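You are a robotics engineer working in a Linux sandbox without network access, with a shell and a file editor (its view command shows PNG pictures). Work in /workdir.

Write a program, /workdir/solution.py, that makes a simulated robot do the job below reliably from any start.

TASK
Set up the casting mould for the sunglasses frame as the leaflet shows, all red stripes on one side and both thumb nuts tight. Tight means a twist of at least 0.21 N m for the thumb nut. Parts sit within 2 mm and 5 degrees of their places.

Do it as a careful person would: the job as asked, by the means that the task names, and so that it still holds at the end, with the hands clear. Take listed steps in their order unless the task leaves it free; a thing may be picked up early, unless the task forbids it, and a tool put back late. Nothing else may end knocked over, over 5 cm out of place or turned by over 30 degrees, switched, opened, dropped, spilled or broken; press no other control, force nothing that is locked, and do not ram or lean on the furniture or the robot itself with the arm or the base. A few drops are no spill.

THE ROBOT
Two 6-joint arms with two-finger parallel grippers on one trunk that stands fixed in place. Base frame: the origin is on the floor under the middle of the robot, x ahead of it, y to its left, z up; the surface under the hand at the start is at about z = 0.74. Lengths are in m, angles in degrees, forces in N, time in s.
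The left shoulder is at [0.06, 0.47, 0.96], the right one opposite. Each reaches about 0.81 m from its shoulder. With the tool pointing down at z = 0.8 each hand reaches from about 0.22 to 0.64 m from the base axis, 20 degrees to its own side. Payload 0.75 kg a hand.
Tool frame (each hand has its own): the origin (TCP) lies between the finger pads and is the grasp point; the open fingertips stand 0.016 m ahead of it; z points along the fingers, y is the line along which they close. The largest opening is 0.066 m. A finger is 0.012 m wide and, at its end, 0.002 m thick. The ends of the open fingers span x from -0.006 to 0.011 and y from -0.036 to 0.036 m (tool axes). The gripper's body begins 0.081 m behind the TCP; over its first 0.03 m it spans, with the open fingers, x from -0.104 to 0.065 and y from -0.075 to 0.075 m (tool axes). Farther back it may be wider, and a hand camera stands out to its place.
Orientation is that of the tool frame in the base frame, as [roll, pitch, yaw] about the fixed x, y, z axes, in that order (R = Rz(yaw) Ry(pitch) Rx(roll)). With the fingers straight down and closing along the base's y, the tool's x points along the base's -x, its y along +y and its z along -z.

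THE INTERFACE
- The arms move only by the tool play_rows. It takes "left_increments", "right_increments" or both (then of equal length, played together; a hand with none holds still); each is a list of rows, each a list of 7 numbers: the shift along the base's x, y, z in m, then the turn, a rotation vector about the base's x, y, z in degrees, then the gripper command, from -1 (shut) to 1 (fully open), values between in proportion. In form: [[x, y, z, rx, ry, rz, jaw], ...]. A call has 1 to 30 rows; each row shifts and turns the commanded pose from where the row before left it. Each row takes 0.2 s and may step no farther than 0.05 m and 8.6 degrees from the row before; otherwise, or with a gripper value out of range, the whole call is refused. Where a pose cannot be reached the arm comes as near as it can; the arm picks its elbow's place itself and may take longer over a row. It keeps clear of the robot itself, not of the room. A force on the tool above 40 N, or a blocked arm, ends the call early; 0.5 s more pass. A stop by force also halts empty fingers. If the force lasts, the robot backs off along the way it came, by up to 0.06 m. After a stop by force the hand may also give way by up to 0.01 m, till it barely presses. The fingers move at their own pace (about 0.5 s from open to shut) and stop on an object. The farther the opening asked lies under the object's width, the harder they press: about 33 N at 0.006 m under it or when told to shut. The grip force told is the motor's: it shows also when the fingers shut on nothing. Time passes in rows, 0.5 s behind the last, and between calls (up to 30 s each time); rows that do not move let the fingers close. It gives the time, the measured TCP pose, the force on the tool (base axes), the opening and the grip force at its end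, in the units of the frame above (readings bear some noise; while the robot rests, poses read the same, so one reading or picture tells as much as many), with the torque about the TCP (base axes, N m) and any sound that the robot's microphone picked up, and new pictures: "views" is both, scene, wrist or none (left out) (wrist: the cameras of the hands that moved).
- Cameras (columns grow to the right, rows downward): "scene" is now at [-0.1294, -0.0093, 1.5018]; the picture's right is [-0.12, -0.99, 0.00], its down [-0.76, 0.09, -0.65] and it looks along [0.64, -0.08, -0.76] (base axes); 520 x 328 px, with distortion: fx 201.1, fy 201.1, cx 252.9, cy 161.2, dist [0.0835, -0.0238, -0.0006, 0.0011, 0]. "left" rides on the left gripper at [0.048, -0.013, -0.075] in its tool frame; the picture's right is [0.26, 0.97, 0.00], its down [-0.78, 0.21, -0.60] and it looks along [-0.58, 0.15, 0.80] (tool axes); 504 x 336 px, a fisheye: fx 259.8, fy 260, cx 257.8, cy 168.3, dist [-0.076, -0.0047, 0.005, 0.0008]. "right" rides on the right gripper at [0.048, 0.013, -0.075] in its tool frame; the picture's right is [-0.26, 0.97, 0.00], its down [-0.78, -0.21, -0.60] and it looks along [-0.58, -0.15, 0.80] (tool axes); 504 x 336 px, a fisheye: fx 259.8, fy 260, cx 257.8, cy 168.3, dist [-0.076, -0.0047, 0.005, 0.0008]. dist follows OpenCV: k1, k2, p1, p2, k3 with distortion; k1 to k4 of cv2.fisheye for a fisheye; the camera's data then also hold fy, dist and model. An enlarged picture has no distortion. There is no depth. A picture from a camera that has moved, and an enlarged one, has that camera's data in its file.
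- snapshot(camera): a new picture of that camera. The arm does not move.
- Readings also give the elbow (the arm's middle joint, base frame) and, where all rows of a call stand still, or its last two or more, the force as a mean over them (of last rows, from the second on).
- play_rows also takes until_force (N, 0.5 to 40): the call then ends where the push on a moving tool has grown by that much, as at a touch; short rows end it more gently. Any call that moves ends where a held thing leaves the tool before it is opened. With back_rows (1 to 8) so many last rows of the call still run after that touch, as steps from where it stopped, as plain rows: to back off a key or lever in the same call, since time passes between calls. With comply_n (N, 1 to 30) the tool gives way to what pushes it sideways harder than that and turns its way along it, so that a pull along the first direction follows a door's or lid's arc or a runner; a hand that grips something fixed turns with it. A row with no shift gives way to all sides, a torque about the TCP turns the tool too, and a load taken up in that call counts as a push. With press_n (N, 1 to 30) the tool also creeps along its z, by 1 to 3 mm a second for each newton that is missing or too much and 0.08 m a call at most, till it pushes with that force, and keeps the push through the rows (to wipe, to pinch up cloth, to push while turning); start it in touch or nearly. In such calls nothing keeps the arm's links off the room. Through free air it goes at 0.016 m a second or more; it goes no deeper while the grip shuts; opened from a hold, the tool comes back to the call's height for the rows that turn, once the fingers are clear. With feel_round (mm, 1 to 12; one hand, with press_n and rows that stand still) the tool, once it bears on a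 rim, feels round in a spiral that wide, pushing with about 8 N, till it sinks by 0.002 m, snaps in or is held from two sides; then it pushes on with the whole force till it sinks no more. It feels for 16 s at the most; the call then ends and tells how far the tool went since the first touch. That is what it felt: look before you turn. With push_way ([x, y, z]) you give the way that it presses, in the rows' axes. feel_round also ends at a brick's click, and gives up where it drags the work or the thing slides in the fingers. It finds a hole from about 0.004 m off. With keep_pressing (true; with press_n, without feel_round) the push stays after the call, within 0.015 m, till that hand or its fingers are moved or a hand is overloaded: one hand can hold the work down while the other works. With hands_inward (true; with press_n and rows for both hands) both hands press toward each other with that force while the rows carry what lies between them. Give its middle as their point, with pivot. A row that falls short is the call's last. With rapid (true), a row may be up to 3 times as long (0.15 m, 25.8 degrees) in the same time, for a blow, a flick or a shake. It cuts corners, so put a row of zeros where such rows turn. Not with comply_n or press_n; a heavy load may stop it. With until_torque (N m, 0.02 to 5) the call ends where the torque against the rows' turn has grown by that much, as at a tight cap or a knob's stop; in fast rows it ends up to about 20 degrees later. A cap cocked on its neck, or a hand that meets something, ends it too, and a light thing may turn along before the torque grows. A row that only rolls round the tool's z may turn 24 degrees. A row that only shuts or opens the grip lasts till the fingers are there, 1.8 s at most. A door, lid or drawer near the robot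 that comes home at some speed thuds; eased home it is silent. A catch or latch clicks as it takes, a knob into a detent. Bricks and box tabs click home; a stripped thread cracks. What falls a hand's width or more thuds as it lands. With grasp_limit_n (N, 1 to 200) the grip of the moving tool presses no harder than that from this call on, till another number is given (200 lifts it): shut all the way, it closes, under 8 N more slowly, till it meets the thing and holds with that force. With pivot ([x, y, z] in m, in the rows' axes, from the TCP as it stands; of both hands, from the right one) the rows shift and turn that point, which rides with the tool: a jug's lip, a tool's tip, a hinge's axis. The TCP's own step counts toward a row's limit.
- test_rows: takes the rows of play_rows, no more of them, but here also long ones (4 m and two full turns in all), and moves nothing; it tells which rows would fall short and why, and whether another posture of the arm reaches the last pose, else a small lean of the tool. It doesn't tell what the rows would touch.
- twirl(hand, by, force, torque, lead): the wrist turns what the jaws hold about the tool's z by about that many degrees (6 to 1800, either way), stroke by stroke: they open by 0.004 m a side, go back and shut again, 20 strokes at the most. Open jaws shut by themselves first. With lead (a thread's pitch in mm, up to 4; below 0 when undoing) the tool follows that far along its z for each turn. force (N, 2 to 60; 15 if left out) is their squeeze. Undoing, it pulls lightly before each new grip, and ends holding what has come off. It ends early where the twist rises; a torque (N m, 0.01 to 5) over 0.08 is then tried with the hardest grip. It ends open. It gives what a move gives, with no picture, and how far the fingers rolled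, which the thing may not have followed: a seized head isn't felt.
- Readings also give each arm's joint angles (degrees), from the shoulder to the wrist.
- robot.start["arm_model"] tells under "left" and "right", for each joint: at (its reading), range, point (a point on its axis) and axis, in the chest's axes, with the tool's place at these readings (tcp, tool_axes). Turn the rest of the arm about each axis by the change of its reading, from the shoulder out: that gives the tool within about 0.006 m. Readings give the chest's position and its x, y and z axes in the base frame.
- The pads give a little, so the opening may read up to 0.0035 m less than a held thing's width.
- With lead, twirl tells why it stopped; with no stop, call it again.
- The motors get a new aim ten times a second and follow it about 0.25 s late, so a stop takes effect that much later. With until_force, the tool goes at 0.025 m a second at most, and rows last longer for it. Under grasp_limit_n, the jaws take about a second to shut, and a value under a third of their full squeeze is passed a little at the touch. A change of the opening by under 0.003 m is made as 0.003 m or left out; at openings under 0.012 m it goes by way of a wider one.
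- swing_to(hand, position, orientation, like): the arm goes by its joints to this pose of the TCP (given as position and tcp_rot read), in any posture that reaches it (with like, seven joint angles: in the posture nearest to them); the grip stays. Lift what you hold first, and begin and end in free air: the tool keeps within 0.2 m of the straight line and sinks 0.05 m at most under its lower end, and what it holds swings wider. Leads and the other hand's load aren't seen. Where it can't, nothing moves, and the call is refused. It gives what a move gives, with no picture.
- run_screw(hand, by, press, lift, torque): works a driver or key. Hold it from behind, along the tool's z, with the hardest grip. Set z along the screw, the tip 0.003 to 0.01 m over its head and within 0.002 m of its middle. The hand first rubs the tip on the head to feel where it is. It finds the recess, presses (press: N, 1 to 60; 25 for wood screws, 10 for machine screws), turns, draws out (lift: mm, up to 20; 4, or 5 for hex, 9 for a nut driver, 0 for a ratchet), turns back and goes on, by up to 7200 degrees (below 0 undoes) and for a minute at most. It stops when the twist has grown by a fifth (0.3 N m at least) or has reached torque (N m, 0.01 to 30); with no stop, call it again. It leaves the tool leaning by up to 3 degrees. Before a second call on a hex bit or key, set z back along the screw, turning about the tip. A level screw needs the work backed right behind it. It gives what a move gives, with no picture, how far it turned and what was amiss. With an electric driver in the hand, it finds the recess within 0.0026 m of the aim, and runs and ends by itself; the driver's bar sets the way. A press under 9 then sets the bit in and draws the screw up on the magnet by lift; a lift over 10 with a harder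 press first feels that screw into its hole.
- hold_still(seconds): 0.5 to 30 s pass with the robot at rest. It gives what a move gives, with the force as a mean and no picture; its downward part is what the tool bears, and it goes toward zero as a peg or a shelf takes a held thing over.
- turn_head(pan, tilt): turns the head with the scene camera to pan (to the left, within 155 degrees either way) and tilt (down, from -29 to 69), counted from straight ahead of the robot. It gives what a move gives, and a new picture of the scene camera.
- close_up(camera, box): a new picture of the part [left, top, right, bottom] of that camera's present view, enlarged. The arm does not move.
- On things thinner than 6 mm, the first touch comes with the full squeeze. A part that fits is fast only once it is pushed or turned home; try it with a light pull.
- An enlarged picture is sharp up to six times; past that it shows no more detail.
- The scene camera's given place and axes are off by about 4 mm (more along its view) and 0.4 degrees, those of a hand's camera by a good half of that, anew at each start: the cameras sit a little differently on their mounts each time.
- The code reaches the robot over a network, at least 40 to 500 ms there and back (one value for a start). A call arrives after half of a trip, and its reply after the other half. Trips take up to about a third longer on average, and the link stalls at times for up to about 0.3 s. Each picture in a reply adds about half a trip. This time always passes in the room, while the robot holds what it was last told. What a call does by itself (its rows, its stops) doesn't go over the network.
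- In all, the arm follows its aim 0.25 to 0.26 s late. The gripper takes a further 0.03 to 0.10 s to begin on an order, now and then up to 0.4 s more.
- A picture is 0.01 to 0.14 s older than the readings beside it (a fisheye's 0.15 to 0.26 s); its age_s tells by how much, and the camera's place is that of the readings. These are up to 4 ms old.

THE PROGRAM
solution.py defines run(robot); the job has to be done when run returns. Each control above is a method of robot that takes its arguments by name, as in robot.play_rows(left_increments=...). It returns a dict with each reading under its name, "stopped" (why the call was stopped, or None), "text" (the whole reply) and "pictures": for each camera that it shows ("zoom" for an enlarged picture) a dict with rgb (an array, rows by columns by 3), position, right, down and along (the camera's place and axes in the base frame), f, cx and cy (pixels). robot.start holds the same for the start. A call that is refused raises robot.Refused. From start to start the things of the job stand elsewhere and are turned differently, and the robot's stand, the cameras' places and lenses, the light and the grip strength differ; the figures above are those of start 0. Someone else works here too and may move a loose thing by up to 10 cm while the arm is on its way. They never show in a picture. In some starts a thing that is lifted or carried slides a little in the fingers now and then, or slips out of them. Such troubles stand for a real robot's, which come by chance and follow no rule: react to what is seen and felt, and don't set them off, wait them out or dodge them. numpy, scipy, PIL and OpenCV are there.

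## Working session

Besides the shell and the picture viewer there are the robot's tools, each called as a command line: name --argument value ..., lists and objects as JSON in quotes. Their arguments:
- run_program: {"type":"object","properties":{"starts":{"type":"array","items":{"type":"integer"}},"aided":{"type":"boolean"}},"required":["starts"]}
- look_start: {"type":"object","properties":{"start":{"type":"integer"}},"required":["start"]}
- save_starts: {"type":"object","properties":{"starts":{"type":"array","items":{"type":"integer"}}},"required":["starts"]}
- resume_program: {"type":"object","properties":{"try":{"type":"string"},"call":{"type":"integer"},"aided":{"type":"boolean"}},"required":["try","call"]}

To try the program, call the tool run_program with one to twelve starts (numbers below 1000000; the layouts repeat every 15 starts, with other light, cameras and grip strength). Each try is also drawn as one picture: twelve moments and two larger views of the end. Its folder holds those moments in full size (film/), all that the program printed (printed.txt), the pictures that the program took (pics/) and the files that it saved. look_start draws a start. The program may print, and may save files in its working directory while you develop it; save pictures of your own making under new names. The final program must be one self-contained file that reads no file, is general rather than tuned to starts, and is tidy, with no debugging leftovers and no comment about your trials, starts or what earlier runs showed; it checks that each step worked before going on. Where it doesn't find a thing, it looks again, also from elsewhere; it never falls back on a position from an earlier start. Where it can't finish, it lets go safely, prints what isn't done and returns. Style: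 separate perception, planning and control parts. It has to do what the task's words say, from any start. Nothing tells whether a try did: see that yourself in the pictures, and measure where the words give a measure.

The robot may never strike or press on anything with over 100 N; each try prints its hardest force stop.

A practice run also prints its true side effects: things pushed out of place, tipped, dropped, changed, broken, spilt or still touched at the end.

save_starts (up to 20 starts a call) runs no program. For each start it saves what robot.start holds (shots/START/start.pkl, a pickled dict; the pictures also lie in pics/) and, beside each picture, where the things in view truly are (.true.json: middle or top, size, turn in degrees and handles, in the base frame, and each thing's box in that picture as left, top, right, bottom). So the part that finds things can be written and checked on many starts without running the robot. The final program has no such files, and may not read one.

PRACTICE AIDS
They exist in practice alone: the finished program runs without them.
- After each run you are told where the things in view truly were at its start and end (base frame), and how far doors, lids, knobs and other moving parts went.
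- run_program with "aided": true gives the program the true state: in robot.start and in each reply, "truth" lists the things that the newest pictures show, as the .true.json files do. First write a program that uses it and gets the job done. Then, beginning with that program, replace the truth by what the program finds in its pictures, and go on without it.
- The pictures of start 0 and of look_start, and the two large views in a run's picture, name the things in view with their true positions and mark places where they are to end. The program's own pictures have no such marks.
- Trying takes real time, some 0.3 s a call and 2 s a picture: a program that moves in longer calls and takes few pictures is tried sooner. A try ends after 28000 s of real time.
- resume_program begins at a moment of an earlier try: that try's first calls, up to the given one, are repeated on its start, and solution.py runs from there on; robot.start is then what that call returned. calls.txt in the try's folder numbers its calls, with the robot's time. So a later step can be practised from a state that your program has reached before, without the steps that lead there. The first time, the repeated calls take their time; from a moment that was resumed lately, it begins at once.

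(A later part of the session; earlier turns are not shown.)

```bash
cd /workdir && cat src/f_plan.py src/g_control.py
```

```text
# ======================================================================================
# Planning
# ======================================================================================

def clearance(bodies, obstacles, limit):
    """The least distance between the bodies and the obstacles or the table, up to the limit."""
    if obstacles:
        middles = np.array([apply(pose, solid.middle) for solid, pose in obstacles])
        radii = np.array([solid.radius for solid, _ in obstacles])
    for solid, pose in bodies:
        corners = apply(pose, solid.corners)
        limit = min(limit, corners[:, 2].min() - TABLE)
        near = np.linalg.norm(middles - apply(pose, solid.middle), axis=1) - radii - solid.radius < limit if obstacles else ()
        for (other, place), close in zip(obstacles, near):
            if close and limit > 0:
                there = apply(inverse(place), corners)
                apart = np.maximum(there.min(0) - other.boxes[:, 1], other.boxes[:, 0] - there.max(0)).max(1).min()
                if apart < limit:
                    limit = other.distance(there, limit)
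                    limit = solid.distance(apply(inverse(pose) @ place, other.cloud), limit)
    return limit


def arm_bodies(model, q, width):
    points, _, tool = model.chain(q + model.errors[:6])
    along = unit(points[2] - points[3])
    across = unit(np.cross(UP, along))
    return hand_bodies(tool, width, PALM) + [(FOREARM, frame(np.c_[across, np.cross(along, across), along], points[3])),
                                             (UPPER_ARM, frame(rot_z(q[0]) @ rot_y(q[1]), model.shoulder))]


class Grip:
    """The tool's pose in a part's frame, the point that pinches, and the line along which the part is so wide."""

    def __init__(self, pose, point, line, width, cost=0.0):
        self.pose, self.point, self.line, self.width, self.cost = pose, point, line, width, cost

    def squared(self, held):
        """The part's pose in the tool's frame, once the fingers have centred it and laid it flat against them."""
        place = apply(held, apply(self.pose, self.point))
        turn = rotation(np.cross(held[:3, :3] @ self.line, [0, 1, 0]))
        return frame(turn, place * [1, 0, 1]) @ frame(None, -place) @ held

    def opening(self, spare):
        return np.clip(self.width + 2 * spare, 12.5 * MM, OPEN)


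@functools.cache
def grips_of(kind):
    """Each pinch, pitched all round the line along which the fingers close, with their middle or a corner."""
    grips = []
    pitches = np.r_[-180:-60:10, -60:61:5, 70:180:10] * DEG
    for (rank, (place, bearing, width)), pitch, roll, swapped, along in itertools.product(
            enumerate(kind.pinches), pitches, kind.rolls, (0, 1)[:1 + (len(kind.turns) == 1)], (0, -2.5, 2.5)[:3 - 2 * kind.large]):
        square = rot_z(bearing * DEG - np.pi / 2 + np.pi * swapped)
        axes = square @ rot_x(roll * DEG) @ rot_y(np.pi + pitch)
        point = PINCH + [along * MM, 0, 0]
        grips.append(Grip(frame(axes, np.array(place) * MM - axes @ point), point, square[:, 1], width * MM,
                          0.08 * rank + 0.1 * abs(along) + 0.06 * abs(roll) + 0.2 * np.sin(pitch) ** 2))
    return grips


def strain(model, poses):
    """How awkward tool poses are for an arm; without end where it can't take them."""
    q = model.joints_for(poses)
    leeway = model.leeway(q)
    cost = (np.maximum(1 - leeway / (np.array([10, 10, 25, 40, 20, 25]) * DEG), 0) ** 2).sum(-1) + (q[..., 3] / 2) ** 2
    grazing = np.maximum(0.9 + poses[..., 2, :3] @ unit(PINCH - model.given_mount[:3, 3]), 0)
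    cost += 0.6 * (1 + poses[..., 2, 2]) + 3 * poses[..., 2, 1] ** 2 + 2 * grazing ** 2
    return np.where(leeway.min(-1) > 0, cost, np.inf)


def way_in(tool):
    """The steepest way up between the fingers."""
    return unit(UP - tool[2, 1] * tool[:3, 1])


class Station:
    """Every way in which either hand can hold a part at one place, each with its cost. Room is checked on demand.

    The hand comes from `lift` above the place, and need not go lower than `slip` above it.
    """

    def __init__(self, models, kind, grips, pose, obstacles, lift=40 * MM, slip=0.0, spare=3 * MM):
        self.models, self.grips, self.poses, self.obstacles = models, grips, pose @ kind.alike, obstacles
        self.lift, self.slip, self.spare, self.checked = lift, slip, spare, set()
        holds = np.array([grip.pose for grip in grips])
        upward = np.einsum("ai,gij->gaj", self.poses[:, 2], holds)
        usable = (upward[..., 2] < -0.45) & (np.abs(upward[..., 1]) < 0.55)
        usable[usable] = (upward[usable] @ np.c_[PALM.corners, np.ones(len(PALM.corners))].T).min(1) > TABLE + 2 * MM
        grip, turn = np.nonzero(usable)
        tools = self.poses[turn] @ holds[grip]
        self.costs = np.full((len(models), *usable.shape), np.inf, np.float32)
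        for costs, model in zip(self.costs, models):
            costs[usable] = 0.7 * strain(model, tools) + 0.3 * strain(model, raised(tools, lift))

    def is_sound(self, arm, grip):
        """Whether the cheapest hold with this arm and grip is known to have room; if not, it is looked into."""
        index = arm, grip, self.costs[arm, grip].argmin()
        if index in self.checked:
            return True
        model, tool, room = self.models[arm], self.poses[index[2]] @ self.grips[grip].pose, 3 * MM
        for height in (self.slip, 0.2 * self.lift, 0.5 * self.lift, self.lift):
            if room > 0:
                q = model.joints_for(shifted(tool, height * way_in(tool)))
                room = clearance(arm_bodies(model, q, self.grips[grip].opening(self.spare)), self.obstacles, room)
        self.costs[index] += np.inf if room < 0.3 * MM else 0.8 * (1 - room / (3 * MM)) ** 2
        self.checked.add(index)
        return False

    def pose_for(self, arm, grip):
        return self.poses[self.costs[arm, grip].argmin()]


class InHand(Station):
    """A part that one hand already holds, by the first of the grips."""

    def __init__(self, arm, grips):
        self.poses, self.costs = np.eye(4)[None], np.full((2, len(grips), 1), np.inf, np.float32)
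        self.costs[arm, 0] = 0

    def is_sound(self, arm, grip):
        return True


class Move:
    """A part's way from one place to the next in one grip."""

    def __init__(self, side, grip, start, end, final, cost):
        self.side, self.grip, self.start, self.end, self.final, self.cost = side, grip, start, end, final, cost


def cheapest_path(costs):
    """The cheapest way from the first stop to the second, with its cost."""
    total, before = dijkstra(np.where(np.isfinite(costs), costs, 0), indices=0, return_predecessors=True)
    path = [1]
    while np.isfinite(total[1]) and path[0] != 0:
        path.insert(0, before[path[0]])
    return path, total[1]


def first_move(stations, grips):
    """The first move on the cheapest way from the first station to the second, by way of the others."""
    extra = np.tile([grip.cost + 0.6 for grip in grips], 2).astype(np.float32)
    holds = np.array([station.costs.min(2).ravel() for station in stations])
    legs = np.array([(holds + (hold + extra)).min(1) for hold in holds])
    while True:
        path, cost = cheapest_path(legs)
        if not np.isfinite(cost):
            return None
        choices = [divmod((holds[a] + holds[b] + extra).argmin(), len(grips)) for a, b in zip(path, path[1:])]
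        doubtful = next((stop for leg, choice in enumerate(choices) for stop in path[leg:leg + 2]
                         if not stations[stop].is_sound(*choice)), None)
        if doubtful is None:
            arm, grip = choices[0]
            return Move(SIDES[arm], grips[grip], *(stations[stop].pose_for(arm, grip) for stop in path[:2]), len(path) == 2, cost)
        holds[doubtful] = stations[doubtful].costs.min(2).ravel()
        legs[doubtful] = legs[:, doubtful] = (holds + (holds[doubtful] + extra)).min(1)


def open_spots(table, things, radius):
    """Places on the table with room to set a part down and take it anew, for both hands and for each."""
    taken = np.zeros(table.CELLS, bool)
    for thing in things:
        taken |= table.covered_by(apply(thing.pose, thing.solid.corners))
    room = np.minimum(ndimage.distance_transform_edt(~taken), ndimage.distance_transform_edt(table.top) + 14) * table.CELL
    merits = [np.minimum(room - radius, 0.055) - 0.2 * np.linalg.norm((table.places - near) * [0.5, 1], axis=-1)
              for near in ((0.3, -0.02), (0.35, -0.14), (0.35, 0.1))]
    return [table.places.reshape(-1, 2)[merit.argmax()] for merit in merits]


def plan_move(models, thing, grips, start, seat, obstacles, spots):
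    """The next move on a part's way to its seat, or without a seat to an open spot."""
    kind = thing.kind

    def stop_at(spot, rest, yaw):
        station = Station(models, kind, grips, flat_frame(*spot, TABLE, yaw) @ rest, obstacles)
        station.costs += 0.15 + 0.6 * (seat is None and rest[2, 2] < 0.99)
        return station

    def stops():
        return [stop_at(spot, rest, yaw) for spot in spots() for rest in kind.rests
                for yaw in np.arange(0, 360, 360 if kind.round and abs(rest[2, 2]) > 0.99 else 20) * DEG]

    if seat is None:
        moves = [first_move([start, stop], grips) for stop in stops()]
        return min(filter(None, moves), key=lambda move: move.cost, default=None)
    ends = [start, Station(models, kind, grips, seat, obstacles, kind.entry + 20 * MM, kind.slip, 2.5 * MM)]
    move = first_move(ends, grips)
    return move if move and move.cost < 3 else first_move(ends + stops(), grips)


def turning_stroke(models, nut, obstacles):
    """The arm, and the tool's poses in the nut's frame, for the longest clockwise turn of a nut on its stud."""
    height, step, options = UP * 9.5 * MM, 7.5 * DEG, []
    upright = -np.arctan2(PINCH[0], PINCH[2] + ArmModel.HAND)
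    for model, lean in itertools.product(models, upright + np.array([0, 10, -10, 17, -17, 25, -25, 33, -33]) * DEG):
        axes = [rot_z(-step * k) @ rot_y(np.pi + lean) for k in range(96)]
        holds = np.array([frame(each, height - each @ PINCH) for each in axes])
        q = model.joints_for(nut @ holds)
        free = (model.leeway(q) > np.array([3, 2, 9, 60, 12, 5]) * DEG).all(1) & (np.abs(q - np.roll(q, 1, 0)).max(1) < 4 * step)
        for k in np.flatnonzero(free[:48]):
            free[k::48] = clearance(arm_bodies(model, q[k], 40 * MM), obstacles, 2 * MM) >= 2 * MM
        for run in ndimage.find_objects(ndimage.label(free)[0]):
            options.append((len(holds[run][:44]) * (1 - abs(lean) / (50 * DEG)), model.side, holds[run][:44]))
    merit, *stroke = max(options, key=lambda option: option[0], default=[0])
    if merit < 2:
        raise Trouble("no hand can turn the thumb nut")
    return stroke


class Passage:
    """Finds free ways for an arm and for what it carries."""

    ROOM = 18 * MM

    def __init__(self, model, width, carried, obstacles):
        self.model, self.width, self.carried, self.obstacles = model, width, carried, obstacles

    def room(self, q, limit=ROOM):
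        bodies = [(solid, self.model.true_pose(q) @ held) for solid, held in self.carried]
        return clearance(arm_bodies(self.model, q, self.width) + bodies, self.obstacles, limit)

    def rise(self, pose):
        """How far the tool has to rise from here to be in the open."""
        best, most = 0.0, -np.inf
        for height in np.arange(0, 0.101, 0.01):
            q = self.model.joints_for(raised(pose, height))
            room = self.room(q, 12 * MM)
            if self.model.leeway(q)[2] > -8 * DEG and room > most + 1 * MM:
                best, most = height, room
            if most >= 11 * MM:
                break
        return best

    def route(self, start, goal):
        """Joint angles to pass through."""
        ends = [(self.model.forward(q)[:3, 3], 0.8 * self.room(q)) for q in (start, goal)]

        def is_free(q):
            place = self.model.forward(q)[:3, 3]
            needed = min(self.ROOM, *(room + 0.15 * np.linalg.norm(place - end) for end, room in ends))
            return needed <= 0 or self.room(q, needed) >= needed

        backs = np.array([(-3, 1, 2), (-7, 3, 4), (-13, 6, 7), (-20, 12, 8), (-30, 22, 8), (-40, 40, 0)]) * DEG
        stops = np.array([start, goal] + [q + [0, shoulder, elbow, 0, wrist, 0] for shoulder, elbow, wrist in backs
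                                          for q in (start, goal, (start + goal) / 2)])
        stops[2:] = np.clip(stops[2:], self.model.LOW, self.model.HIGH)
        lengths = np.abs(stops[:, None] - stops) @ [0.7, 0.7, 0.4, 0.25, 0.25, 0.15]
        costs, known = lengths + 0.05, set()
        while True:
            path, cost = cheapest_path(costs)
            if not np.isfinite(cost):
                raise Trouble("there is no free way for the %s arm" % self.model.side)
            leg = next((leg for leg in zip(path, path[1:]) if leg not in known), None)
            if leg is None:
                return stops[path[1:]]
            known.add(leg)
            if not all(map(is_free, np.linspace(*stops[list(leg[::-1])], int(lengths[leg] / 0.02) + 3))):
                costs[leg] = np.inf


def viewpoint(model, target, distance, obstacles, chance):
    """A random safe pose of the tool from which its camera has the target in clear view."""
    heading = np.arctan2(*(target - model.shoulder)[1::-1])
    ray = np.array([-0.36, 0.1 if model.side == "left" else -0.1, 0.93])
    for more in np.linspace(0, 0.1, 500):
        turn, lean, spin = chance.uniform([-50, -20, -100], [50, 40, 100]) * DEG
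        axes = tool_axes(heading + turn, lean, spin)
        pose = frame(axes, target - axes @ (model.mount[:3, 3] + ray * (distance + more)))
        q = model.joints_for(pose)
        bodies = arm_bodies(model, q, OPEN)
        if (model.leeway(q).min() > 6 * DEG and abs(q[3]) < 100 * DEG and clearance(bodies, obstacles, 0.04) >= 0.04
                and clearance(bodies, [], 0.1) >= 0.1):
            return pose
    return None


# ======================================================================================
# Control
# ======================================================================================

class Hand:
    """Moves one arm to true poses, making up for the sag and friction of its joints.

    A joint sticks until its aim leads it by a certain play, which grows with the load that it bears.
    """

    SAG = np.array([0, 0.18, 0.1, 0.3, 0.3, 0]) * DEG
    PLAY = np.array([0.12, 0.55, 0.36, 0.1, 0.11, 0.15]) * DEG
    PLAY_BY_LOAD = np.array([0, 0.065, 0, 0, 0, 0]) * DEG
    IDLE_LEAD = np.array([0.7, 0.75, 0, 0.7, 0.7, 0.7])

    def __init__(self, robot, model):
        self.robot, self.model, self.side = robot, model, model.side
        self.jaw = OPEN
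        self.read(robot.start)
        self.command = raised(model.forward(self.q), 7 * MM)

    @property
    def pose(self):
        return self.model.true_pose(self.q)

    def read(self, reply):
        joints = np.delete(reply[self.side + "_joint angles"], 2) * DEG * self.model.mirror
        self.q = self.model.backward(frame(self.model.forward(joints)[:3, :3], reply[self.side + "_position"]))
        self.width = reply[self.side + "_width"]
        self.force = np.array(reply[self.side + "_contact_force"])
        self.torque = np.array(reply[self.side + "_ft_torque"])

    def band(self, q):
        """The aim at which the joints rest here without friction, and their play to either side of it."""
        load = self.model.load(q)
        return q - self.SAG * load, self.PLAY + self.PLAY_BY_LOAD * np.abs(load)

    def play(self, commands, rest=0, **options):
        """Runs through commanded poses, a row each, and tells why it was stopped, if it was."""
        rows, jaw = [], 2 * self.jaw / OPEN - 1
        for command in commands:
            shift = command[:3, 3] - self.command[:3, 3]
            turn = rotation_vector(command[:3, :3] @ self.command[:3, :3].T) / DEG
            parts = int(max(np.linalg.norm(shift) / 0.049, np.linalg.norm(turn) / 8.5)) + 1
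            rows += [[*(shift / parts), *(turn / parts), jaw]] * parts
            self.command = command
        rows += [[0.0] * 6 + [jaw]] * rest
        for first in range(0, len(rows), 30):
            reply = self.robot.play_rows(**{self.side + "_increments": rows[first:first + 30]}, **options)
            self.read(reply)
            if reply["stopped"] or "out of reach" in reply["text"]:
                self.command = self.model.forward(self.q)
                if not (reply["stopped"] and "until_torque" in options):
                    raise Trouble("the %s arm was stopped: %s" % (self.side, reply["stopped"] or "out of reach"))
                return reply["stopped"]
        return None

    def follow(self, path, rest=0, free=True, **options):
        """Runs through joint angles, a row each. Where a joint turns back, its play is taken up first."""
        start = last = self.q
        middle, play = self.band(last)
        lead = (self.model.backward(self.command) - middle) / play
        gentle = np.abs(np.diff([start, *path], axis=0)).max() < 2 * DEG
        travels, aims = np.ptp([start, *path], axis=0) > 0.03 * DEG, []
        idle = self.IDLE_LEAD + np.eye(6)[ELBOW] * (0 if free else 9)
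        for q in path:
            wanted = np.where(travels & (np.abs(q - last) > 0.002 * DEG), np.sign(q - last), np.clip(lead, -idle, idle))
            if gentle and (np.abs(wanted - lead) * play).max() > 0.5 * DEG:
                aims += [middle + play * (lead + (wanted - lead) * share) for share in (0.55, 0.9)]
            last, lead = q, wanted
            middle, play = self.band(q)
            aims.append(middle + play * lead)
        stopped = self.play([self.model.forward(aim) for aim in aims], rest, **options)
        if free and not stopped:
            self.learn(aims[-1], lead, self.q - start)
        return stopped

    def learn(self, aim, lead, moved):
        """Corrects the belief about the commanded pose by where the joints came to rest in free air."""
        middle, play = self.band(self.q)
        slid = (moved * lead >= 0) & (np.abs(moved) > np.where(np.abs(lead) == 1, 0.04, 0.12) * DEG)
        aim = np.where(slid, (aim + middle + play * np.sign(moved)) / 2, np.clip(aim, middle - play, middle + play))
        self.command = self.model.forward(aim)

    def sweep(self, *goals, rest=0):
        """Goes by the joints through these joint angles."""
        path = [self.q]
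        for goal in goals:
            ends = [self.model.forward(q)[:3, 3] for q in (path[-1], goal)]
            count = int(max(np.abs(goal - path[-1]).max() / (7 * DEG), np.linalg.norm(ends[1] - ends[0]) / 0.035)) + 2
            shares = np.linspace(0, 1, count + 1)[1:]
            path += list(path[-1] + np.outer((shares + (1 - np.cos(np.pi * shares)) / 2) / 2, goal - path[-1]))
        return self.follow(path[1:], rest)

    def glide(self, goal, step=5 * MM, rest=0, free=True):
        """Goes on a straight line to a true pose."""
        return self.follow(self.model.joints_for(np.array(between(self.pose, goal, step))), rest, free)

    def error(self, goal, point):
        """How far a point that rides with the tool is from where it should be, and how far the tool is turned."""
        return np.r_[apply(self.pose, point) - apply(goal, point), rotation_vector(self.pose[:3, :3] @ goal[:3, :3].T)]

    def poised(self, goal, point, offset):
        """A pose off the goal from which the elbow need not move to get there."""
        return self.model.true_pose(self.model.posture(shifted(goal, offset), point, self.model.joints_for(goal), [ELBOW]))

    def nudge(self, goal, point, rest=1, free=True):
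        """A short, slow move with the elbow still. The shoulder does not turn back for a small error of height.

        Where something holds the point up, the wrist would push it outward; so it aims inward when it may touch.
        """
        error, arm = self.error(goal, point), apply(goal, point) - self.model.shoulder
        if not free:
            goal = shifted(goal, 0.4 * max(error[2], 0) * arm[2] * arm * [1, 1, 0] / (arm[:2] @ arm[:2]))
        target = self.model.posture(goal, point, self.q, [ELBOW, SHOULDER][:1 + (-3 * MM < error[2] < 0.8 * MM)])
        count = int(np.linalg.norm(error[:3]) / (1.5 * MM)) + 1
        return self.follow(np.linspace(self.q, target, count + 1)[1:], rest, free)

    def trim(self, goal, point, tolerance=np.inf):
        """A short move that shifts the command without turning it, which the motors follow more finely.

        It is left out if it can't bring the point this near its goal; tells whether it was made.
        """
        points, axes, tool = self.model.chain(self.q)
        levers, error = np.cross(axes, apply(tool, point) - points), self.error(goal, point)[:3]
        rates = np.linalg.inv(np.c_[levers, axes])[:3]
        steps = np.mgrid[-0.6:0.6:49j, -0.2:1.4:25j, -0.8:0.8:41j].reshape(3, -1).T * DEG
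        shifts = steps @ np.linalg.inv(rates[:, :3])
        middle, play = self.band(self.q)
        leads = np.clip(self.model.backward(self.command) - middle, -play, play) + shifts @ rates
        moves = leads - np.clip(leads, -play, play)
        misses = error + moves @ levers
        best = (misses ** 2 @ [1, 1, 0.2] + moves[:, ELBOW] ** 2 * 0.02 + steps ** 2 @ [3e-4, 1e-4, 6e-4]).argmin()
        if np.hypot(*misses[best, :2]) > tolerance:
            return False
        start = self.q
        self.play(between(self.command, shifted(self.command, shifts[best]), 2 * MM), 1)
        self.learn(self.model.backward(self.command), np.clip(leads[best] / play, -1, 1), self.q - start)
        return True

    def settle(self, goal, point, tolerance, free=True):
        """Nudges until the point is over its goal."""
        for _ in range(6):
            self.nudge(goal, point, free=free)
            error = self.error(goal, point)
            if np.hypot(*error[:2]) < tolerance and error[2] < 1.5 * MM:
                break

    def bear(self, goals, point, force):
        """Pushes down with this force while the light joints lead the point through the goals, and stops pushing."""
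        points, axes, tool = self.model.chain(self.q)
        push = -force * self.SAG * np.cross(axes, apply(tool, point) - points)[:, 2]
        before, last, aims = self.model.backward(self.command), self.q, []
        for goal in goals:
            q = self.model.posture(goal, point, self.q, [ELBOW, SHOULDER])
            middle, play = self.band(q)
            aim = middle + play * (np.clip((q - last) / (0.03 * DEG), -1, 1) + np.eye(6)[SHOULDER])
            last, aim[ELBOW] = q, before[ELBOW]
            aims.append(aim + push)
        count = int(force / 4) + 3
        aims = [*np.linspace(before, aims[0], count)[1:-1], *aims, aims[-1], *np.linspace(aims[-1], aims[-1] - push, count)[:-1]]
        self.play([self.model.forward(aim) for aim in [*aims, aim]])

    def ease(self):
        """Stops pushing."""
        middle, play = self.band(self.q)
        self.play([self.model.forward(np.clip(self.model.backward(self.command), middle - 0.8 * play, middle + 0.8 * play))], 1)

    def set_jaw(self, width, rest=1, **options):
        self.jaw = float(np.clip(width, 0, OPEN))
        return self.play([], rest, **options)
```

```bash
cd /workdir && cat src/h_place.py src/c_parts.py; cat exp/common.py exp/a.py dev/harness.py
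```

```text
# ======================================================================================
# The job
# ======================================================================================

FLAT = np.r_[2 * MM, 2 * MM, 0.5 * MM, 0.3 * DEG, 0.3 * DEG, 1.5 * DEG]
SMALL_KINDS = [BLUE_CORE, YELLOW_CORE, FUNNEL, NOSE_CORE, NUT, INSERT, WASHER, RISER, CORE_PIN, GUIDE_PIN]


def ring(centre, radius, count):
    return [centre + rot_z(2 * np.pi * k / count) @ [0, radius, 0] for k in range(count)]


class Workplace:
    """The robot, what is known of the room, and the looks and free moves that find it out."""

    def __init__(self, robot):
        self.robot = robot
        self.models = {side: ArmModel(side, robot.start) for side in SIDES}
        self.hands = {side: Hand(robot, self.models[side]) for side in SIDES}
        self.calibration = Calibration(self.models)
        self.cameras = Cameras(robot, self.hands, self.calibration)
        self.chance = np.random.default_rng(1)
        self.table = self.bolster = self.load = None
        self.boards, self.uprights, self.loose, self.mould, self.tints = [], [], [], [], {}

    def report(self, *what):
        pass

    def things(self, *without):
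        return [thing for thing in self.boards + self.uprights + self.loose + self.mould if thing not in without]

    def obstacles(self, *without):
        return [thing.body for thing in self.things(*without)]

    def other(self, hand):
        return self.hands[SIDES[hand.side == SIDES[0]]]

    def other_arm(self, hand):
        other = self.other(hand)
        return arm_bodies(other.model, other.q, other.width)

    def passage(self, hand):
        load = [self.load] if self.load and self.load.hand is hand else []
        return Passage(hand.model, max(hand.jaw, hand.width), [(each.thing.solid, each.held) for each in load],
                       self.obstacles(*(each.thing for each in load)) + self.other_arm(hand))

    def travel(self, hand, pose, rest=0):
        passage = self.passage(hand)
        up, down = passage.rise(hand.pose), passage.rise(pose)
        if up:
            hand.glide(raised(hand.pose, up))
        hand.sweep(*passage.route(hand.q, hand.model.joints_for(raised(pose, down))), rest=0 if down else rest)
        if down:
            hand.glide(pose, rest=rest)

    def park(self, hand):
        pose = frame(tool_axes(0, 0, 0), (0.25, 0.42 if hand.side == "left" else -0.46, 1.05))
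        if np.abs(hand.error(pose, PINCH)).max() > 0.05:
            self.travel(hand, pose)

    def find_furniture(self):
        """Finds the bolster, the boards, the plates, the wall and the leaflet with the head's camera."""
        for tilt in (44, 36, 52):
            self.robot.turn_head(pan=0, tilt=tilt)
            self.table = TableMap(self.cameras.wide("scene"))
            bolsters = self.table.rectangles("grey", 14 * MM, (0.248, 0.09))
            boards = self.table.rectangles("wood", 12 * MM, (0.25, 0.25), 2)
            if bolsters and len(boards) == 2:
                break
        else:
            raise Trouble("the bolster plate and the two boards are not to be seen")
        self.bolster = Thing(bolster_shape(), bolsters[0], colours=["pale"])
        self.mould = [self.bolster]
        self.boards = [Thing(board_shape(), pose) for pose in sorted(boards, key=lambda pose: pose[1, 3])]
        self.uprights = self.table.uprights(self.bolster.pose, self.boards + self.mould)
        for kind in (CAVITY, COVER, BAR):
            for pose in self.table.rectangles(kind.colour, BLOCKS + kind.height, np.ptp(kind.solid.corners, axis=0)[:2]):
                self.loose.append(Thing(kind.solid, raised(pose, BLOCKS), kind))
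        pictures = []
        for thing in self.loose + self.mould + self.boards:
            pictures.append(self.cameras.close("scene", apply(thing.pose, thing.solid.corners)))
            lay_flat(pictures[-1:], thing, self.obstacles(thing), self.table.tint)
        return pictures[-3:]

    def look_round(self, hand, targets):
        """Shows each target to the hand's camera from a side of its own."""
        for target in targets:
            pose = viewpoint(hand.model, target, self.chance.uniform(0.19, 0.24), self.obstacles() + self.other_arm(hand), self.chance)
            if pose is not None:
                self.travel(hand, pose, rest=4)
                yield target

    def survey(self):
        """Finds the furniture, the errors of arms and cameras, and the parts."""
        for side in SIDES[::-1]:
            self.park(self.hands[side])
        wide = self.find_furniture()
        fixed, close = self.mould + self.boards, []
        for picture in wide:
            self.calibration.sight(picture, fixed, self.loose, 0.2 * DEG)
        middle, right, left = (thing.pose[:3, 3] + 15 * MM * UP for thing in fixed)
        tours = {"left": [left + (0, -0.08, 0), left, left + (0.03, -0.06, 0), left + (-0.04, -0.1, 0)]
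                 + [middle + (0, y, 0) for y in (0.1, 0.06, 0.02, 0.08)],
                 "right": [middle + (0, y, 0) for y in (-0.12, -0.04, 0.02, -0.08)] + ring(right, 0.15, 11) + ring(right, 0.05, 2)}
        for side, tour in tours.items():
            hand, mounts = self.hands[side], []
            for target in self.look_round(hand, tour):
                wide.append(self.cameras.wide(side))
                mounts.append(self.calibration.find_mount(wide[-1], hand.width))
                hand.model.seen_mount = frame(hand.model.given_mount[:3, :3], np.median(mounts, axis=0))
                self.calibration.sight(wide[-1], fixed, self.loose, (2.5 if len(mounts) < 4 else 1) * DEG)
                self.calibration.solve()
                if side == "right":
                    close.append(self.cameras.close(side, target, border=140))
            self.tints[side] = table_tint([picture for picture in wide if picture.camera == side], self.table)
            self.park(hand)
        self.calibration.sightings = []
        for picture in wide:
            self.calibration.sight(picture, fixed, self.loose, 0.2 * DEG)
        self.calibration.solve()
        for plate in self.loose:
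            views = [picture for picture in wide if picture.camera == "left"][:4]
            plate.pose = fit(views, [plate.body], plate.pose, FLAT * [5, 5, 1, 1, 1, 1], self.obstacles(plate)).motion @ plate.pose
        close = [self.cameras.picture(picture.camera, picture.data, OPEN) for picture in close]
        pegs = [(peg_shape(), self.boards[0].pose @ frame(rot_z(k * np.pi / 2))) for k in range(4)]
        self.boards.append(Thing(*max(pegs, key=lambda body: align(close, [body], body[1], FLAT / 3, (4, 2)).support)))
        self.pick_out(SMALL_KINDS, close + self.overviews(right), right)

    def overviews(self, centre):
        """Enlarged pictures of the table round a place, from the head."""
        self.tints["scene"] = self.table.tint
        return [self.cameras.close("scene", centre + [[0, 0, 0], [x, y, 0], [x, 0, 0], [0, y, 0]], 2)
                for x in (-0.2, 0.2) for y in (-0.2, 0.2)]

    def missing(self, kind):
        return sum(step[0] is kind for step in LEAFLET) - sum(thing.kind is kind for thing in self.loose + self.mould)

    def pick_out(self, kinds, pictures, centre):
        for kind in kinds:
            if self.missing(kind):
                volume = Volume(pictures, self.tints, centre[:2] - 0.2, centre[:2] + 0.2, kind.colour, self.things())
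                self.loose += pick_out(kind, self.missing(kind), volume, pictures, self.things(), self.chance)

    def search(self, kind, *likely):
        """Looks for a small part, first where it is likely to be and then all over the table."""
        x, y = self.bolster.pose[:2, 3]
        for place in [*likely, *((x + dx, y + dy) for dy in (0, -0.28, -0.45, 0.28) for dx in (-0.12, 0.08))]:
            if self.missing(kind):
                centre = np.r_[place[:2], TABLE + 15 * MM]
                hand = self.hands["left" if centre[1] > 0.03 else "right"]
                self.park(self.other(hand))
                hand.jaw = OPEN
                pictures = [self.cameras.close(hand.side, target, border=140)
                            for target in self.look_round(hand, [centre] + ring(centre, 0.07, 6))]
                self.pick_out([kind] + [other for other in SMALL_KINDS if other is not kind], pictures, centre)

    def search_plate(self, kind):
        """Looks for a plate from the head, and then from several sides with the nearer hand."""
        for hand in self.hands.values():
            self.park(hand)
        table = TableMap(self.cameras.wide("scene"))
        for pose in table.rectangles(kind.colour, BOARD + kind.height, np.ptp(kind.solid.corners, axis=0)[:2], 3):
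            plate = Thing(kind.solid, raised(pose, BOARD), kind)
            if self.missing(kind) and np.linalg.norm((plate.middle - self.bolster.middle)[:2]) > 0.06:
                pictures = [self.cameras.close("scene", apply(plate.pose, kind.solid.corners), 12)]
                lay_flat(pictures, plate, self.obstacles(), table.tint)
                hand = self.hands["left" if plate.middle[1] > -0.04 else "right"]
                pictures += [self.cameras.wide(hand.side) for _ in self.look_round(hand, ring(plate.middle, 0.04, 3))]
                match = fit(pictures[::-1], [plate.body], plate.pose, np.repeat([7 * MM, 3 * DEG], 3), self.obstacles())
                plate.pose = match.motion @ plate.pose
                self.loose += [plate] * bool(match.support > 0.55)

    def search_mould(self):
        """Finds the mould again from the head, after it has been pushed or moved."""
        for hand in self.hands.values():
            self.park(hand)
        table, options = TableMap(self.cameras.wide("scene")), []
        for pose in [self.bolster.pose] + table.rectangles("grey", 14 * MM, (0.248, 0.09), 2):
            pose = pose @ frame(rot_z(np.pi * (pose[:3, 0] @ self.bolster.pose[:3, 0] < 0)))
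            motion, picture = pose @ inverse(self.bolster.pose), self.cameras.close("scene", apply(pose, self.bolster.solid.corners), 12)
            match = fit([picture], [(thing.solid, motion @ thing.pose) for thing in self.mould], pose,
                        np.r_[10 * MM, 10 * MM, 0.3 * MM, 0.05 * DEG, 0.05 * DEG, 4 * DEG], self.obstacles(*self.mould))
            options.append((match.support, match.motion @ motion))
        self.move_mould(max(options, key=lambda option: option[0])[1], self.bolster.middle)

    def move_mould(self, motion, point):
        """Notes that the mould has slid on the table as this motion carries the point; gives that slide."""
        slide = flat_frame(*apply(motion, point)[:2], point[2], yaw_of(motion)) @ frame(None, -point)
        for thing in self.mould:
            thing.pose = slide @ thing.pose
        return slide


class Kind:
    """A sort of part: its shape, the turns that leave it alike, and where the fingertips may pinch it.

    A pinch is a point in the part, the bearing of the line along which the fingers close, and the width there.
    `entry` is how far the part travels from the mouth of its place to its seat, and `slip` how much of that
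    it may go by itself. `lies` holds the other ways in which it rests: tipped by an angle towards a bearing.
    """

    def __init__(self, name, colour, solid, pinches, entry, slip, folds=1, flips=False, lies=(), rolls=(0,), cap=99):
        self.name, self.colour, self.solid, self.pinches, self.rolls = name, colour, solid.finish(), pinches, rolls
        self.entry, self.slip, self.round, self.large = entry * MM, slip * MM, folds > 2, solid.radius > 0.05
        rests = [rot_y(tilt * DEG) @ rot_z(-bearing * DEG) for tilt, bearing in ((0, 0), *lies)]
        self.rests = np.array([frame(axes, -(axes @ solid.middle) * [1, 1, 0] - UP * (solid.corners @ axes[2]).min()) for axes in rests])
        self.height, self.cap = solid.corners[:, 2].max(), cap * MM
        self.turns = np.array([frame(rot_z(2 * np.pi * k / folds)) for k in range(folds)])
        self.alike = np.r_[self.turns, frame(rot_y(np.pi), UP * self.height) @ self.turns] if flips else self.turns

    def probes(self):
        """Points within the part, and points a little outside it."""
        low, high = self.solid.corners.min(0) - 4 * MM, self.solid.corners.max(0) + 4 * MM
        points = np.random.default_rng(0).uniform(low, high, (6000, 3))
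        depth = np.min([(points @ planes[:, :3].T + planes[:, 3]).max(1) for planes in self.solid.planes], axis=0)
        shows = points[:, 2] > self.height - self.cap
        return points[shows & (depth < 0)][:60], points[shows & (depth > 1.5 * MM) & (depth < 4 * MM)][:60]


class Thing:
    """A body in the room. A part in the mould knows its step of the leaflet, and whether that is done."""

    def __init__(self, solid, pose, kind=None, colours=()):
        self.solid, self.pose, self.kind, self.step, self.done = solid, pose, kind, None, False
        self.colours = [kind.colour] + ["pale"] * (kind.colour == "grey") if kind else colours

    @property
    def body(self):
        return self.solid, self.pose

    @property
    def middle(self):
        return apply(self.pose, self.solid.middle)


ROUND = 24
STUD, STUD_TOP = 97, 70
BOARD, BLOCKS = 12 * MM, 19 * MM
THREAD, THREAD_PITCH, TIGHT = 7.5 * MM, 1.25 * MM, 0.21
LENS = np.array([(24, 17), (23.4, 18.4), (22.1, 19), (-23.5, 19), (-24.8, 18.4), (-25.4, 17), (-25.3, 9.8), (-24, 1.3),
                 (-18.8, -12.9), (-16.1, -15.5), (-9.8, -18.3), (-6.1, -19), (6, -19), (9.4, -18.5), (16.4, -15.8),
                 (18.9, -13.2), (20.2, -10.4), (23.6, 1.9), (24, 5.1)])
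NOSE = rounded([(4.5, 10), (-4.5, 10), (-9, -10), (9, -10)], 2)


def mirrored(outline, side):
    return (outline * [side, 1])[::side]


def pin_shape(radius, height, chamfer):
    return Solid(0.7).prism(circle(radius), 0, height, chamfer, chamfer)


def lens_kind(colour, side):
    solid = Solid(1).prism(mirrored(LENS, side), 0, 22, 1.2, 1.2).hole(circle(4.5), 22, 1.2, True)
    pinches = [((0, 0, 14), 90, 38), ((0, 0, 16.5), 90, 38), ((-0.7 * side, 10, 14), 0, 49.4)]
    return Kind(colour + " lens core", colour, solid, pinches, 16, 1.5, lies=[(90, 90), (180, 0)])


def plate_shape(height, chamfer, level, gap, rim):
    """What the cavity plate and the cover share: the stripe, the holes for studs and pins, the places of the cores."""
    solid = Solid(1.2).prism(box(224, 60, 5), 0, height, top=chamfer)
    for side in (-1, 1):
        solid.hole(circle(4.65, STUD * side), height, chamfer).hole(circle(3.35, 82 * side, -20 * side), height, chamfer)
        solid.hole(mirrored(grown(LENS, gap) + [35, 0], side), level, rim)
        solid.hole(box(6 + 2 * gap, 10 + 2 * gap, 0, 68 * side, 11), level, rim)
    solid.hole(grown(NOSE, gap) + [0, -9], level, rim)
    return solid.mark(np.insert(box(60, 5.2, 0, 30, height / 2), 1, -30, axis=1))


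def cavity_shape():
    solid = plate_shape(14, 0.4, 9, 0.35, 0)
    return solid.hole(circle(4.45, -35), 4).hole(circle(4.45, 35), 4)


def cover_shape():
    solid = plate_shape(12, 0.6, 12, 0.75, 0.6).hole(circle(4.35, 0, 18), 12, 0.6)
    return solid.hole(circle(3.45, -68, -17), 12, 0.6).hole(circle(3.45, 68, -17), 12, 0.6)


def bar_shape():
    solid = Solid(1.2).prism(box(220, 18, 3), 0, 8, top=0.6)
    return solid.hole(circle(4.65, -STUD), 8, 0.6).hole(circle(4.65, STUD), 8, 0.6)


def bolster_shape():
    solid = Solid(1.2).prism(box(248, 90, 6), 0, 14, top=0.5)
    for side in (-1, 1):
        solid.turned([(3.95, 14), (3.95, STUD_TOP - 1.8), (3, STUD_TOP)], STUD * side, stands=True)
        solid.hole(circle(4.15, 35 * side), 14, 0.5)
    return solid.mark(np.c_[box(60, 6, 0, 30, -38), np.full(4, 14)]).finish()


def board_shape():
    return Solid(3).prism(box(250, 250), 0, 12).finish()


def peg_shape():
    """What stands up from the board of the small parts."""
    solid = Solid(0.8).turned([(3.3, 12), (3.3, 22)], 22, -28, True).turned([(3.3, 12), (3.3, 22)], 22, -89.5, True)
    return solid.prism(box(17, 17, 0, 22, 36), 12, 18.5).prism(box(17, 17, 0, 22, 92), 12, 18.5).finish()


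def on_axis(width, *heights):
    return [((0, 0, z), 0, width) for z in heights]


ON_SIDE, ON_HEAD = (90, 0), (180, 0)
CORE_PIN = Kind("core pin", "pale", pin_shape(4, 28, 1.2), on_axis(8, 19, 22), 8, 1, ROUND, True, [ON_SIDE], cap=3)
GUIDE_PIN = Kind("guide pin", "black", pin_shape(3, 22, 1), on_axis(6, 15, 17.5), 10, 1, ROUND, True, [ON_SIDE])
BLUE_CORE, YELLOW_CORE = lens_kind("blue", -1), lens_kind("yellow", 1)
INSERT = Kind("hinge insert", "yellow", Solid(0.7).prism(box(6, 10), 0, 22, 1, 1),
              [((0, 0, z), bearing, width) for z in (15, 17.5) for bearing, width in ((0, 6), (90, 10))],
              5, 1.5, 2, True, [ON_SIDE, (90, 90)])
NOSE_CORE = Kind("nose core", "orange", Solid(0.8).prism(NOSE, 0, 22, 1.2, 1.2),
                 [pinch for z in (15, 17.5) for pinch in (((0, 0, z), 90, 20), ((0, -3, z), 0, 15))],
                 10, 1.5, 1, True, [(90, -90), (90, 12.7)])
CAVITY = Kind("cavity plate", "grey", cavity_shape(), [((0, 0, z), 90, 60) for z in (4.5, 6, 8)], 56, 2)
COVER = Kind("cover plate", "teal", cover_shape(), [((0, 0, z), 90, 60) for z in (4, 5.5, 7)], 42, 2)
BAR = Kind("clamp bar", "black", bar_shape(), [((0, 0, z), 90, 18) for z in (3, 4.5)], 30, 3, rolls=(0, -10, 10, -20, 20))
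WASHER = Kind("washer", "pale", Solid(0.7).prism(circle(10), 0, 5, 0.3, 0.3).hole(circle(4.35), 5, 1, True), on_axis(20, 1.3, 2.3),
              22, 4, ROUND, True)
NUT = Kind("thumb nut", "yellow", Solid(0.8).prism(circle(8.5), 0, 5).prism(circle(13.85), 5, 15).hole(circle(4.35), 15, 0, True),
           on_axis(28, 8, 10), 8, 0, ROUND, lies=[ON_SIDE, ON_HEAD])
FUNNEL = Kind("funnel", "red", Solid(1).prism(circle(4), 0, 7, bottom=0.8).prism(circle(6.9), 7, 18)
              .turned([(6.9, 18), (16.9, 33.6), (16.9, 45)]).hole(circle(13.9), 45), on_axis(34, 37, 39.5),
              7, 0, ROUND, lies=[(70, 0), ON_HEAD])
RISER = Kind("riser", "pale", Solid(0.8).prism(circle(3.1), 0, 7, bottom=0.6).prism(circle(6), 7, 45).hole(circle(2.95), 45),
             on_axis(12, 27, 35, 40), 7, 0, ROUND, lies=[ON_SIDE, ON_HEAD])
STUD_FOOT = Kind("stud", "pale", pin_shape(4, 20, 1), on_axis(8, 7, 10), 0, 0, ROUND)

# The leaflet: each part's kind and its place on the bolster, with x to the right and y to the back.
LEAFLET = [(CORE_PIN, 35, 0, 6), (CORE_PIN, -35, 0, 6), (CAVITY, 0, 0, 14), (BLUE_CORE, -35, 0, 18), (YELLOW_CORE, 35, 0, 18),
           (INSERT, -68, 11, 18), (INSERT, 68, 11, 18), (NOSE_CORE, 0, -9, 18), (GUIDE_PIN, -82, 20, 18), (GUIDE_PIN, 82, -20, 18),
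           (COVER, 0, 0, 28), (BAR, 0, 0, 40), (WASHER, -STUD, 0, 48), (WASHER, STUD, 0, 48), (NUT, -STUD, 0, 53), (NUT, STUD, 0, 53),
           (FUNNEL, 0, 18, 33), (RISER, -68, -17, 33), (RISER, 68, -17, 33)]


def finger_ring(back, front, inner, outer, z):
    return box(front - back, outer - inner, 0, (front + back) / 2, (inner + outer) / 2), z


FINGERTIP = Solid(0.8).loft([finger_ring(-20.2, 19.3, 5.4, 24.6, -36), finger_ring(-0.9, 9.2, 0, 1.4, 16)]).finish()
FINGER = (Solid(3).loft([finger_ring(-20.2, 19.3, 5.4, 24.6, -36), finger_ring(-0.9, 9.2, 0, 1.4, 16)])
          .loft([finger_ring(-22, 22, 7, 28, -78), finger_ring(-30, 30, 6.8, 29, -54), finger_ring(-25, 28, 6, 28, -42),
                 finger_ring(-20.2, 19.3, 5.4, 24.6, -36)]).finish())
RAIL = Solid(5).prism(box(50, 154, 0, -5), -102, -78).finish()
PALM = (Solid(5).prism(box(58, 162, 0, -5), -106, -74).prism(box(70, 62, 0, -6), -220, -106)
        .plate([(20, -84), (45, -74), (57, -70), (68, -81), (60, -96), (20, -96)], -25, 25)
        .plate([(-104, -93), (-120, -117), (-75, -142), (-40, -140), (-40, -117)], -28, 28).finish())
FOREARM = Solid(10).prism(box(90, 90), -20, 330).finish()
UPPER_ARM = Solid(10).prism(box(90, 100), 100, 340).finish()
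PINCH = np.array([4, 0, 15.5]) * MM


def hand_bodies(tool, width, palm=RAIL, finger=FINGER):
    """The fingers and the body behind them."""
    fingers = [(finger, tool @ frame(np.diag([1, side, 1]), (0, side * width / 2, 0))) for side in (1, -1)]
    return fingers + [(palm, tool)] * bool(palm)


# Colours as redness, blueness and brightness counted from the table's, each with how far it may stray.
COLOURS = {"table": ((0, 0, -0.2), (0.03, 0.04, 0.35)), "wood": ((0.28, -0.21, 0.1), (0.07, 0.1, 0.5)),
           "grey": ((0.13, 0.1, 0.2), (0.045, 0.07, 0.4)), "teal": ((-0.65, -0.05, -0.2), (0.25, 0.15, 0.6)),
           "black": ((0.1, 0.05, -1.7), (0.25, 0.25, 0.45)), "red": ((1.25, -0.3, -0.6), (0.25, 0.25, 1)),
           "blue": ((-0.3, 0.57, -0.3), (0.2, 0.15, 1)), "orange": ((0.7, -0.72, -0.2), (0.1, 0.25, 0.7)),
           "yellow": ((0.32, -1.25, -0.4), (0.13, 0.36, 1)), "pale": ((0.17, 0.02, 0.1), (0.05, 0.065, 0.7))}


def likeness(tints, colour):
    """From 0 to 1. Where the picture is burnt out, a colour looks less red than it is."""
    middle, spread = np.float32(COLOURS[colour])
    off, burnt = tints[..., :3] - middle, tints[..., 3]
    off[..., 0] += np.clip(-off[..., 0], 0, 0.15 * burnt)
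    off[..., 1] -= np.clip(off[..., 1], 0, 0.3 * burnt * max(-middle[1], 0))
    return (1 - burnt * (colour == "table")) / (1 + (off ** 2 @ spread ** -2) ** 2 / 9)
import sys,pickle,json,os; sys.path.insert(0,'/workdir/dev')
from rec import guarded
import harness
def run(robot): guarded(robot,lambda r:body(harness.start(r,globals()),r))
def body(J,r):
    if not J.bolster:
        J.survey();r.note('FOUND',len(J.loose),*['%s%s%.1f/%.2f'%(t.kind.name[:5],(t.middle/MM).round(0).astype(int),t.pose[2,2],getattr(t,'score',0)) for t in J.loose])
        J.save()
    if len(J.mould)==1:
        for k in range(3):
            if not J.persist(J.pull_near): break
    J.assemble()
    for h in J.hands.values(): J.park(h)
    r.note('DONE')
import pickle,json,sys,numpy as np,cv2,glob
def over(P,bodies,others=()):
    im=P.data['rgb'].copy();_,uv,_=P.edge_points(bodies,others)
    for u,v in uv: im[int(round(v)),int(round(u))]=(255,0,255)
    return im
def saver(G,r):
    names={id(v):k for k,v in G.items() if isinstance(v,G['Kind']) or isinstance(v,G['Solid']) or isinstance(v,type) and v.__module__==G['Job'].__module__}
    names.update({id(v.solid):k+'.solid' for k,v in G.items() if isinstance(v,G['Kind'])})
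    class P(pickle.Pickler):
        def persistent_id(s,o): return 'robot' if o is r else names.get(id(o))
    return P
def loader(G,r,path):
    class U(pickle.Unpickler):
        def persistent_load(s,k): return r if k=='robot' else G[k[:-6]].solid if k.endswith('.solid') else G[k]
    return U(open(path,'rb')).load()
def start(r,G):
    globals().update({k:G[k] for k in('MM','DEG','apply','inverse','to_twist','frame','rot_z','rotation_vector','Job','Hand','Thing','Move','Match')})
    P=saver(G,r)
    def save(J):
        pic=J.table.picture;pic.__dict__.pop('grain',None)
        P(open('state_%04d.pk'%r.n,'wb')).dump(J);r.note('STATE',r.n)
    Job.save=save
    def report(s,what,thing=None,*a):
        out=[]
        for x in a:
            if isinstance(x,Match): out.append('sup %.2f n %d'%(x.support,x.count))
            elif isinstance(x,Move):
                q=[s.models[x.side].joints_for(p@x.grip.pose)/DEG for p in(x.start,x.end)];lean=[np.arccos(np.clip(-(p@x.grip.pose)[2,2],-1,1))/DEG for p in(x.start,x.end)]
                out.append('%s cost %.2f w%.0f final %s lean %.0f>%.0f q %s end %s'%(x.side,x.cost,x.grip.width/MM,x.final,*lean,q[1].round(0),(x.end[:3,3]/MM).round(0)))
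            elif isinstance(x,np.ndarray) and x.shape==(6,): out.append('%s %s'%(x[:3]/MM,x[3:]/DEG))
            else: out.append(str(x))
        r.note(' ',what,thing.kind.name if getattr(thing,'kind',None) else '',*out)
        if what in('step','stroke'): save(s)
        if what in('seat','nut') and r.truth: truth(r,s,thing.kind)
    G['Workplace'].report=report
    fit=G['fit']
    def fit_(pictures,bodies,anchor,spread,others=(),**k):
        m=fit(pictures,bodies,anchor,spread,others,**k);who=sys._getframe(1).f_code.co_name
        if who not in('sight','lay_flat','survey'):
            t=to_twist(inverse(anchor)@m.motion@anchor);r.note('     fit',who,'mm',t[:3]/MM,'deg',t[3:]/DEG,'sup %.2f n %d'%(m.support,m.count))
            ims=[over(P,[(s,m.motion@p) for s,p in bodies],others) for P in pictures[:3]];r.show(who,np.hstack([np.pad(i,((0,504-len(i)),(0,0),(0,0))) for i in ims]))
        return m
    G['fit']=fit_;nu=Hand.nudge
    def nudge(s,goal,point,*a,**k):
        q0=s.q;o=nu(s,goal,point,*a,**k);e=s.error(goal,point)
        r.note('       nudge z%.1f'%(apply(goal,point)[2]/MM-740),'err',rot_z(-s.q[0])@e[:3]/MM,e[3:]/DEG,'dq',(s.q-q0)[:3]/DEG,'F',s.force.round(0),'w%.1f'%(s.width/MM))
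        r.mark(goal=goal,point=point,q=s.q,aim=s.model.backward(s.command));return o
    Hand.nudge=nudge
    if r.start.get('time',0)>0.5:
        path=open('/workdir/exp/from.txt').read().strip();r.n=int(path[-7:-3]);J=loader(G,r,path);r.note('RESUMED',path);return J
    return Job(r)
def truth(r,J,kind=None):
    B=[t for t in r.truth or() if 'bolster' in t['name']]
    r.note('TRUTH',*['%s %s'%(t['name'][:7],np.round(np.array(t['centre'])*1e3).astype(int)) for t in r.truth or() if kind is None or kind.name.split()[-1] in t['name'] and abs(t['centre'][1]+.07)<.15 or 'bolster' in t['name']])
```

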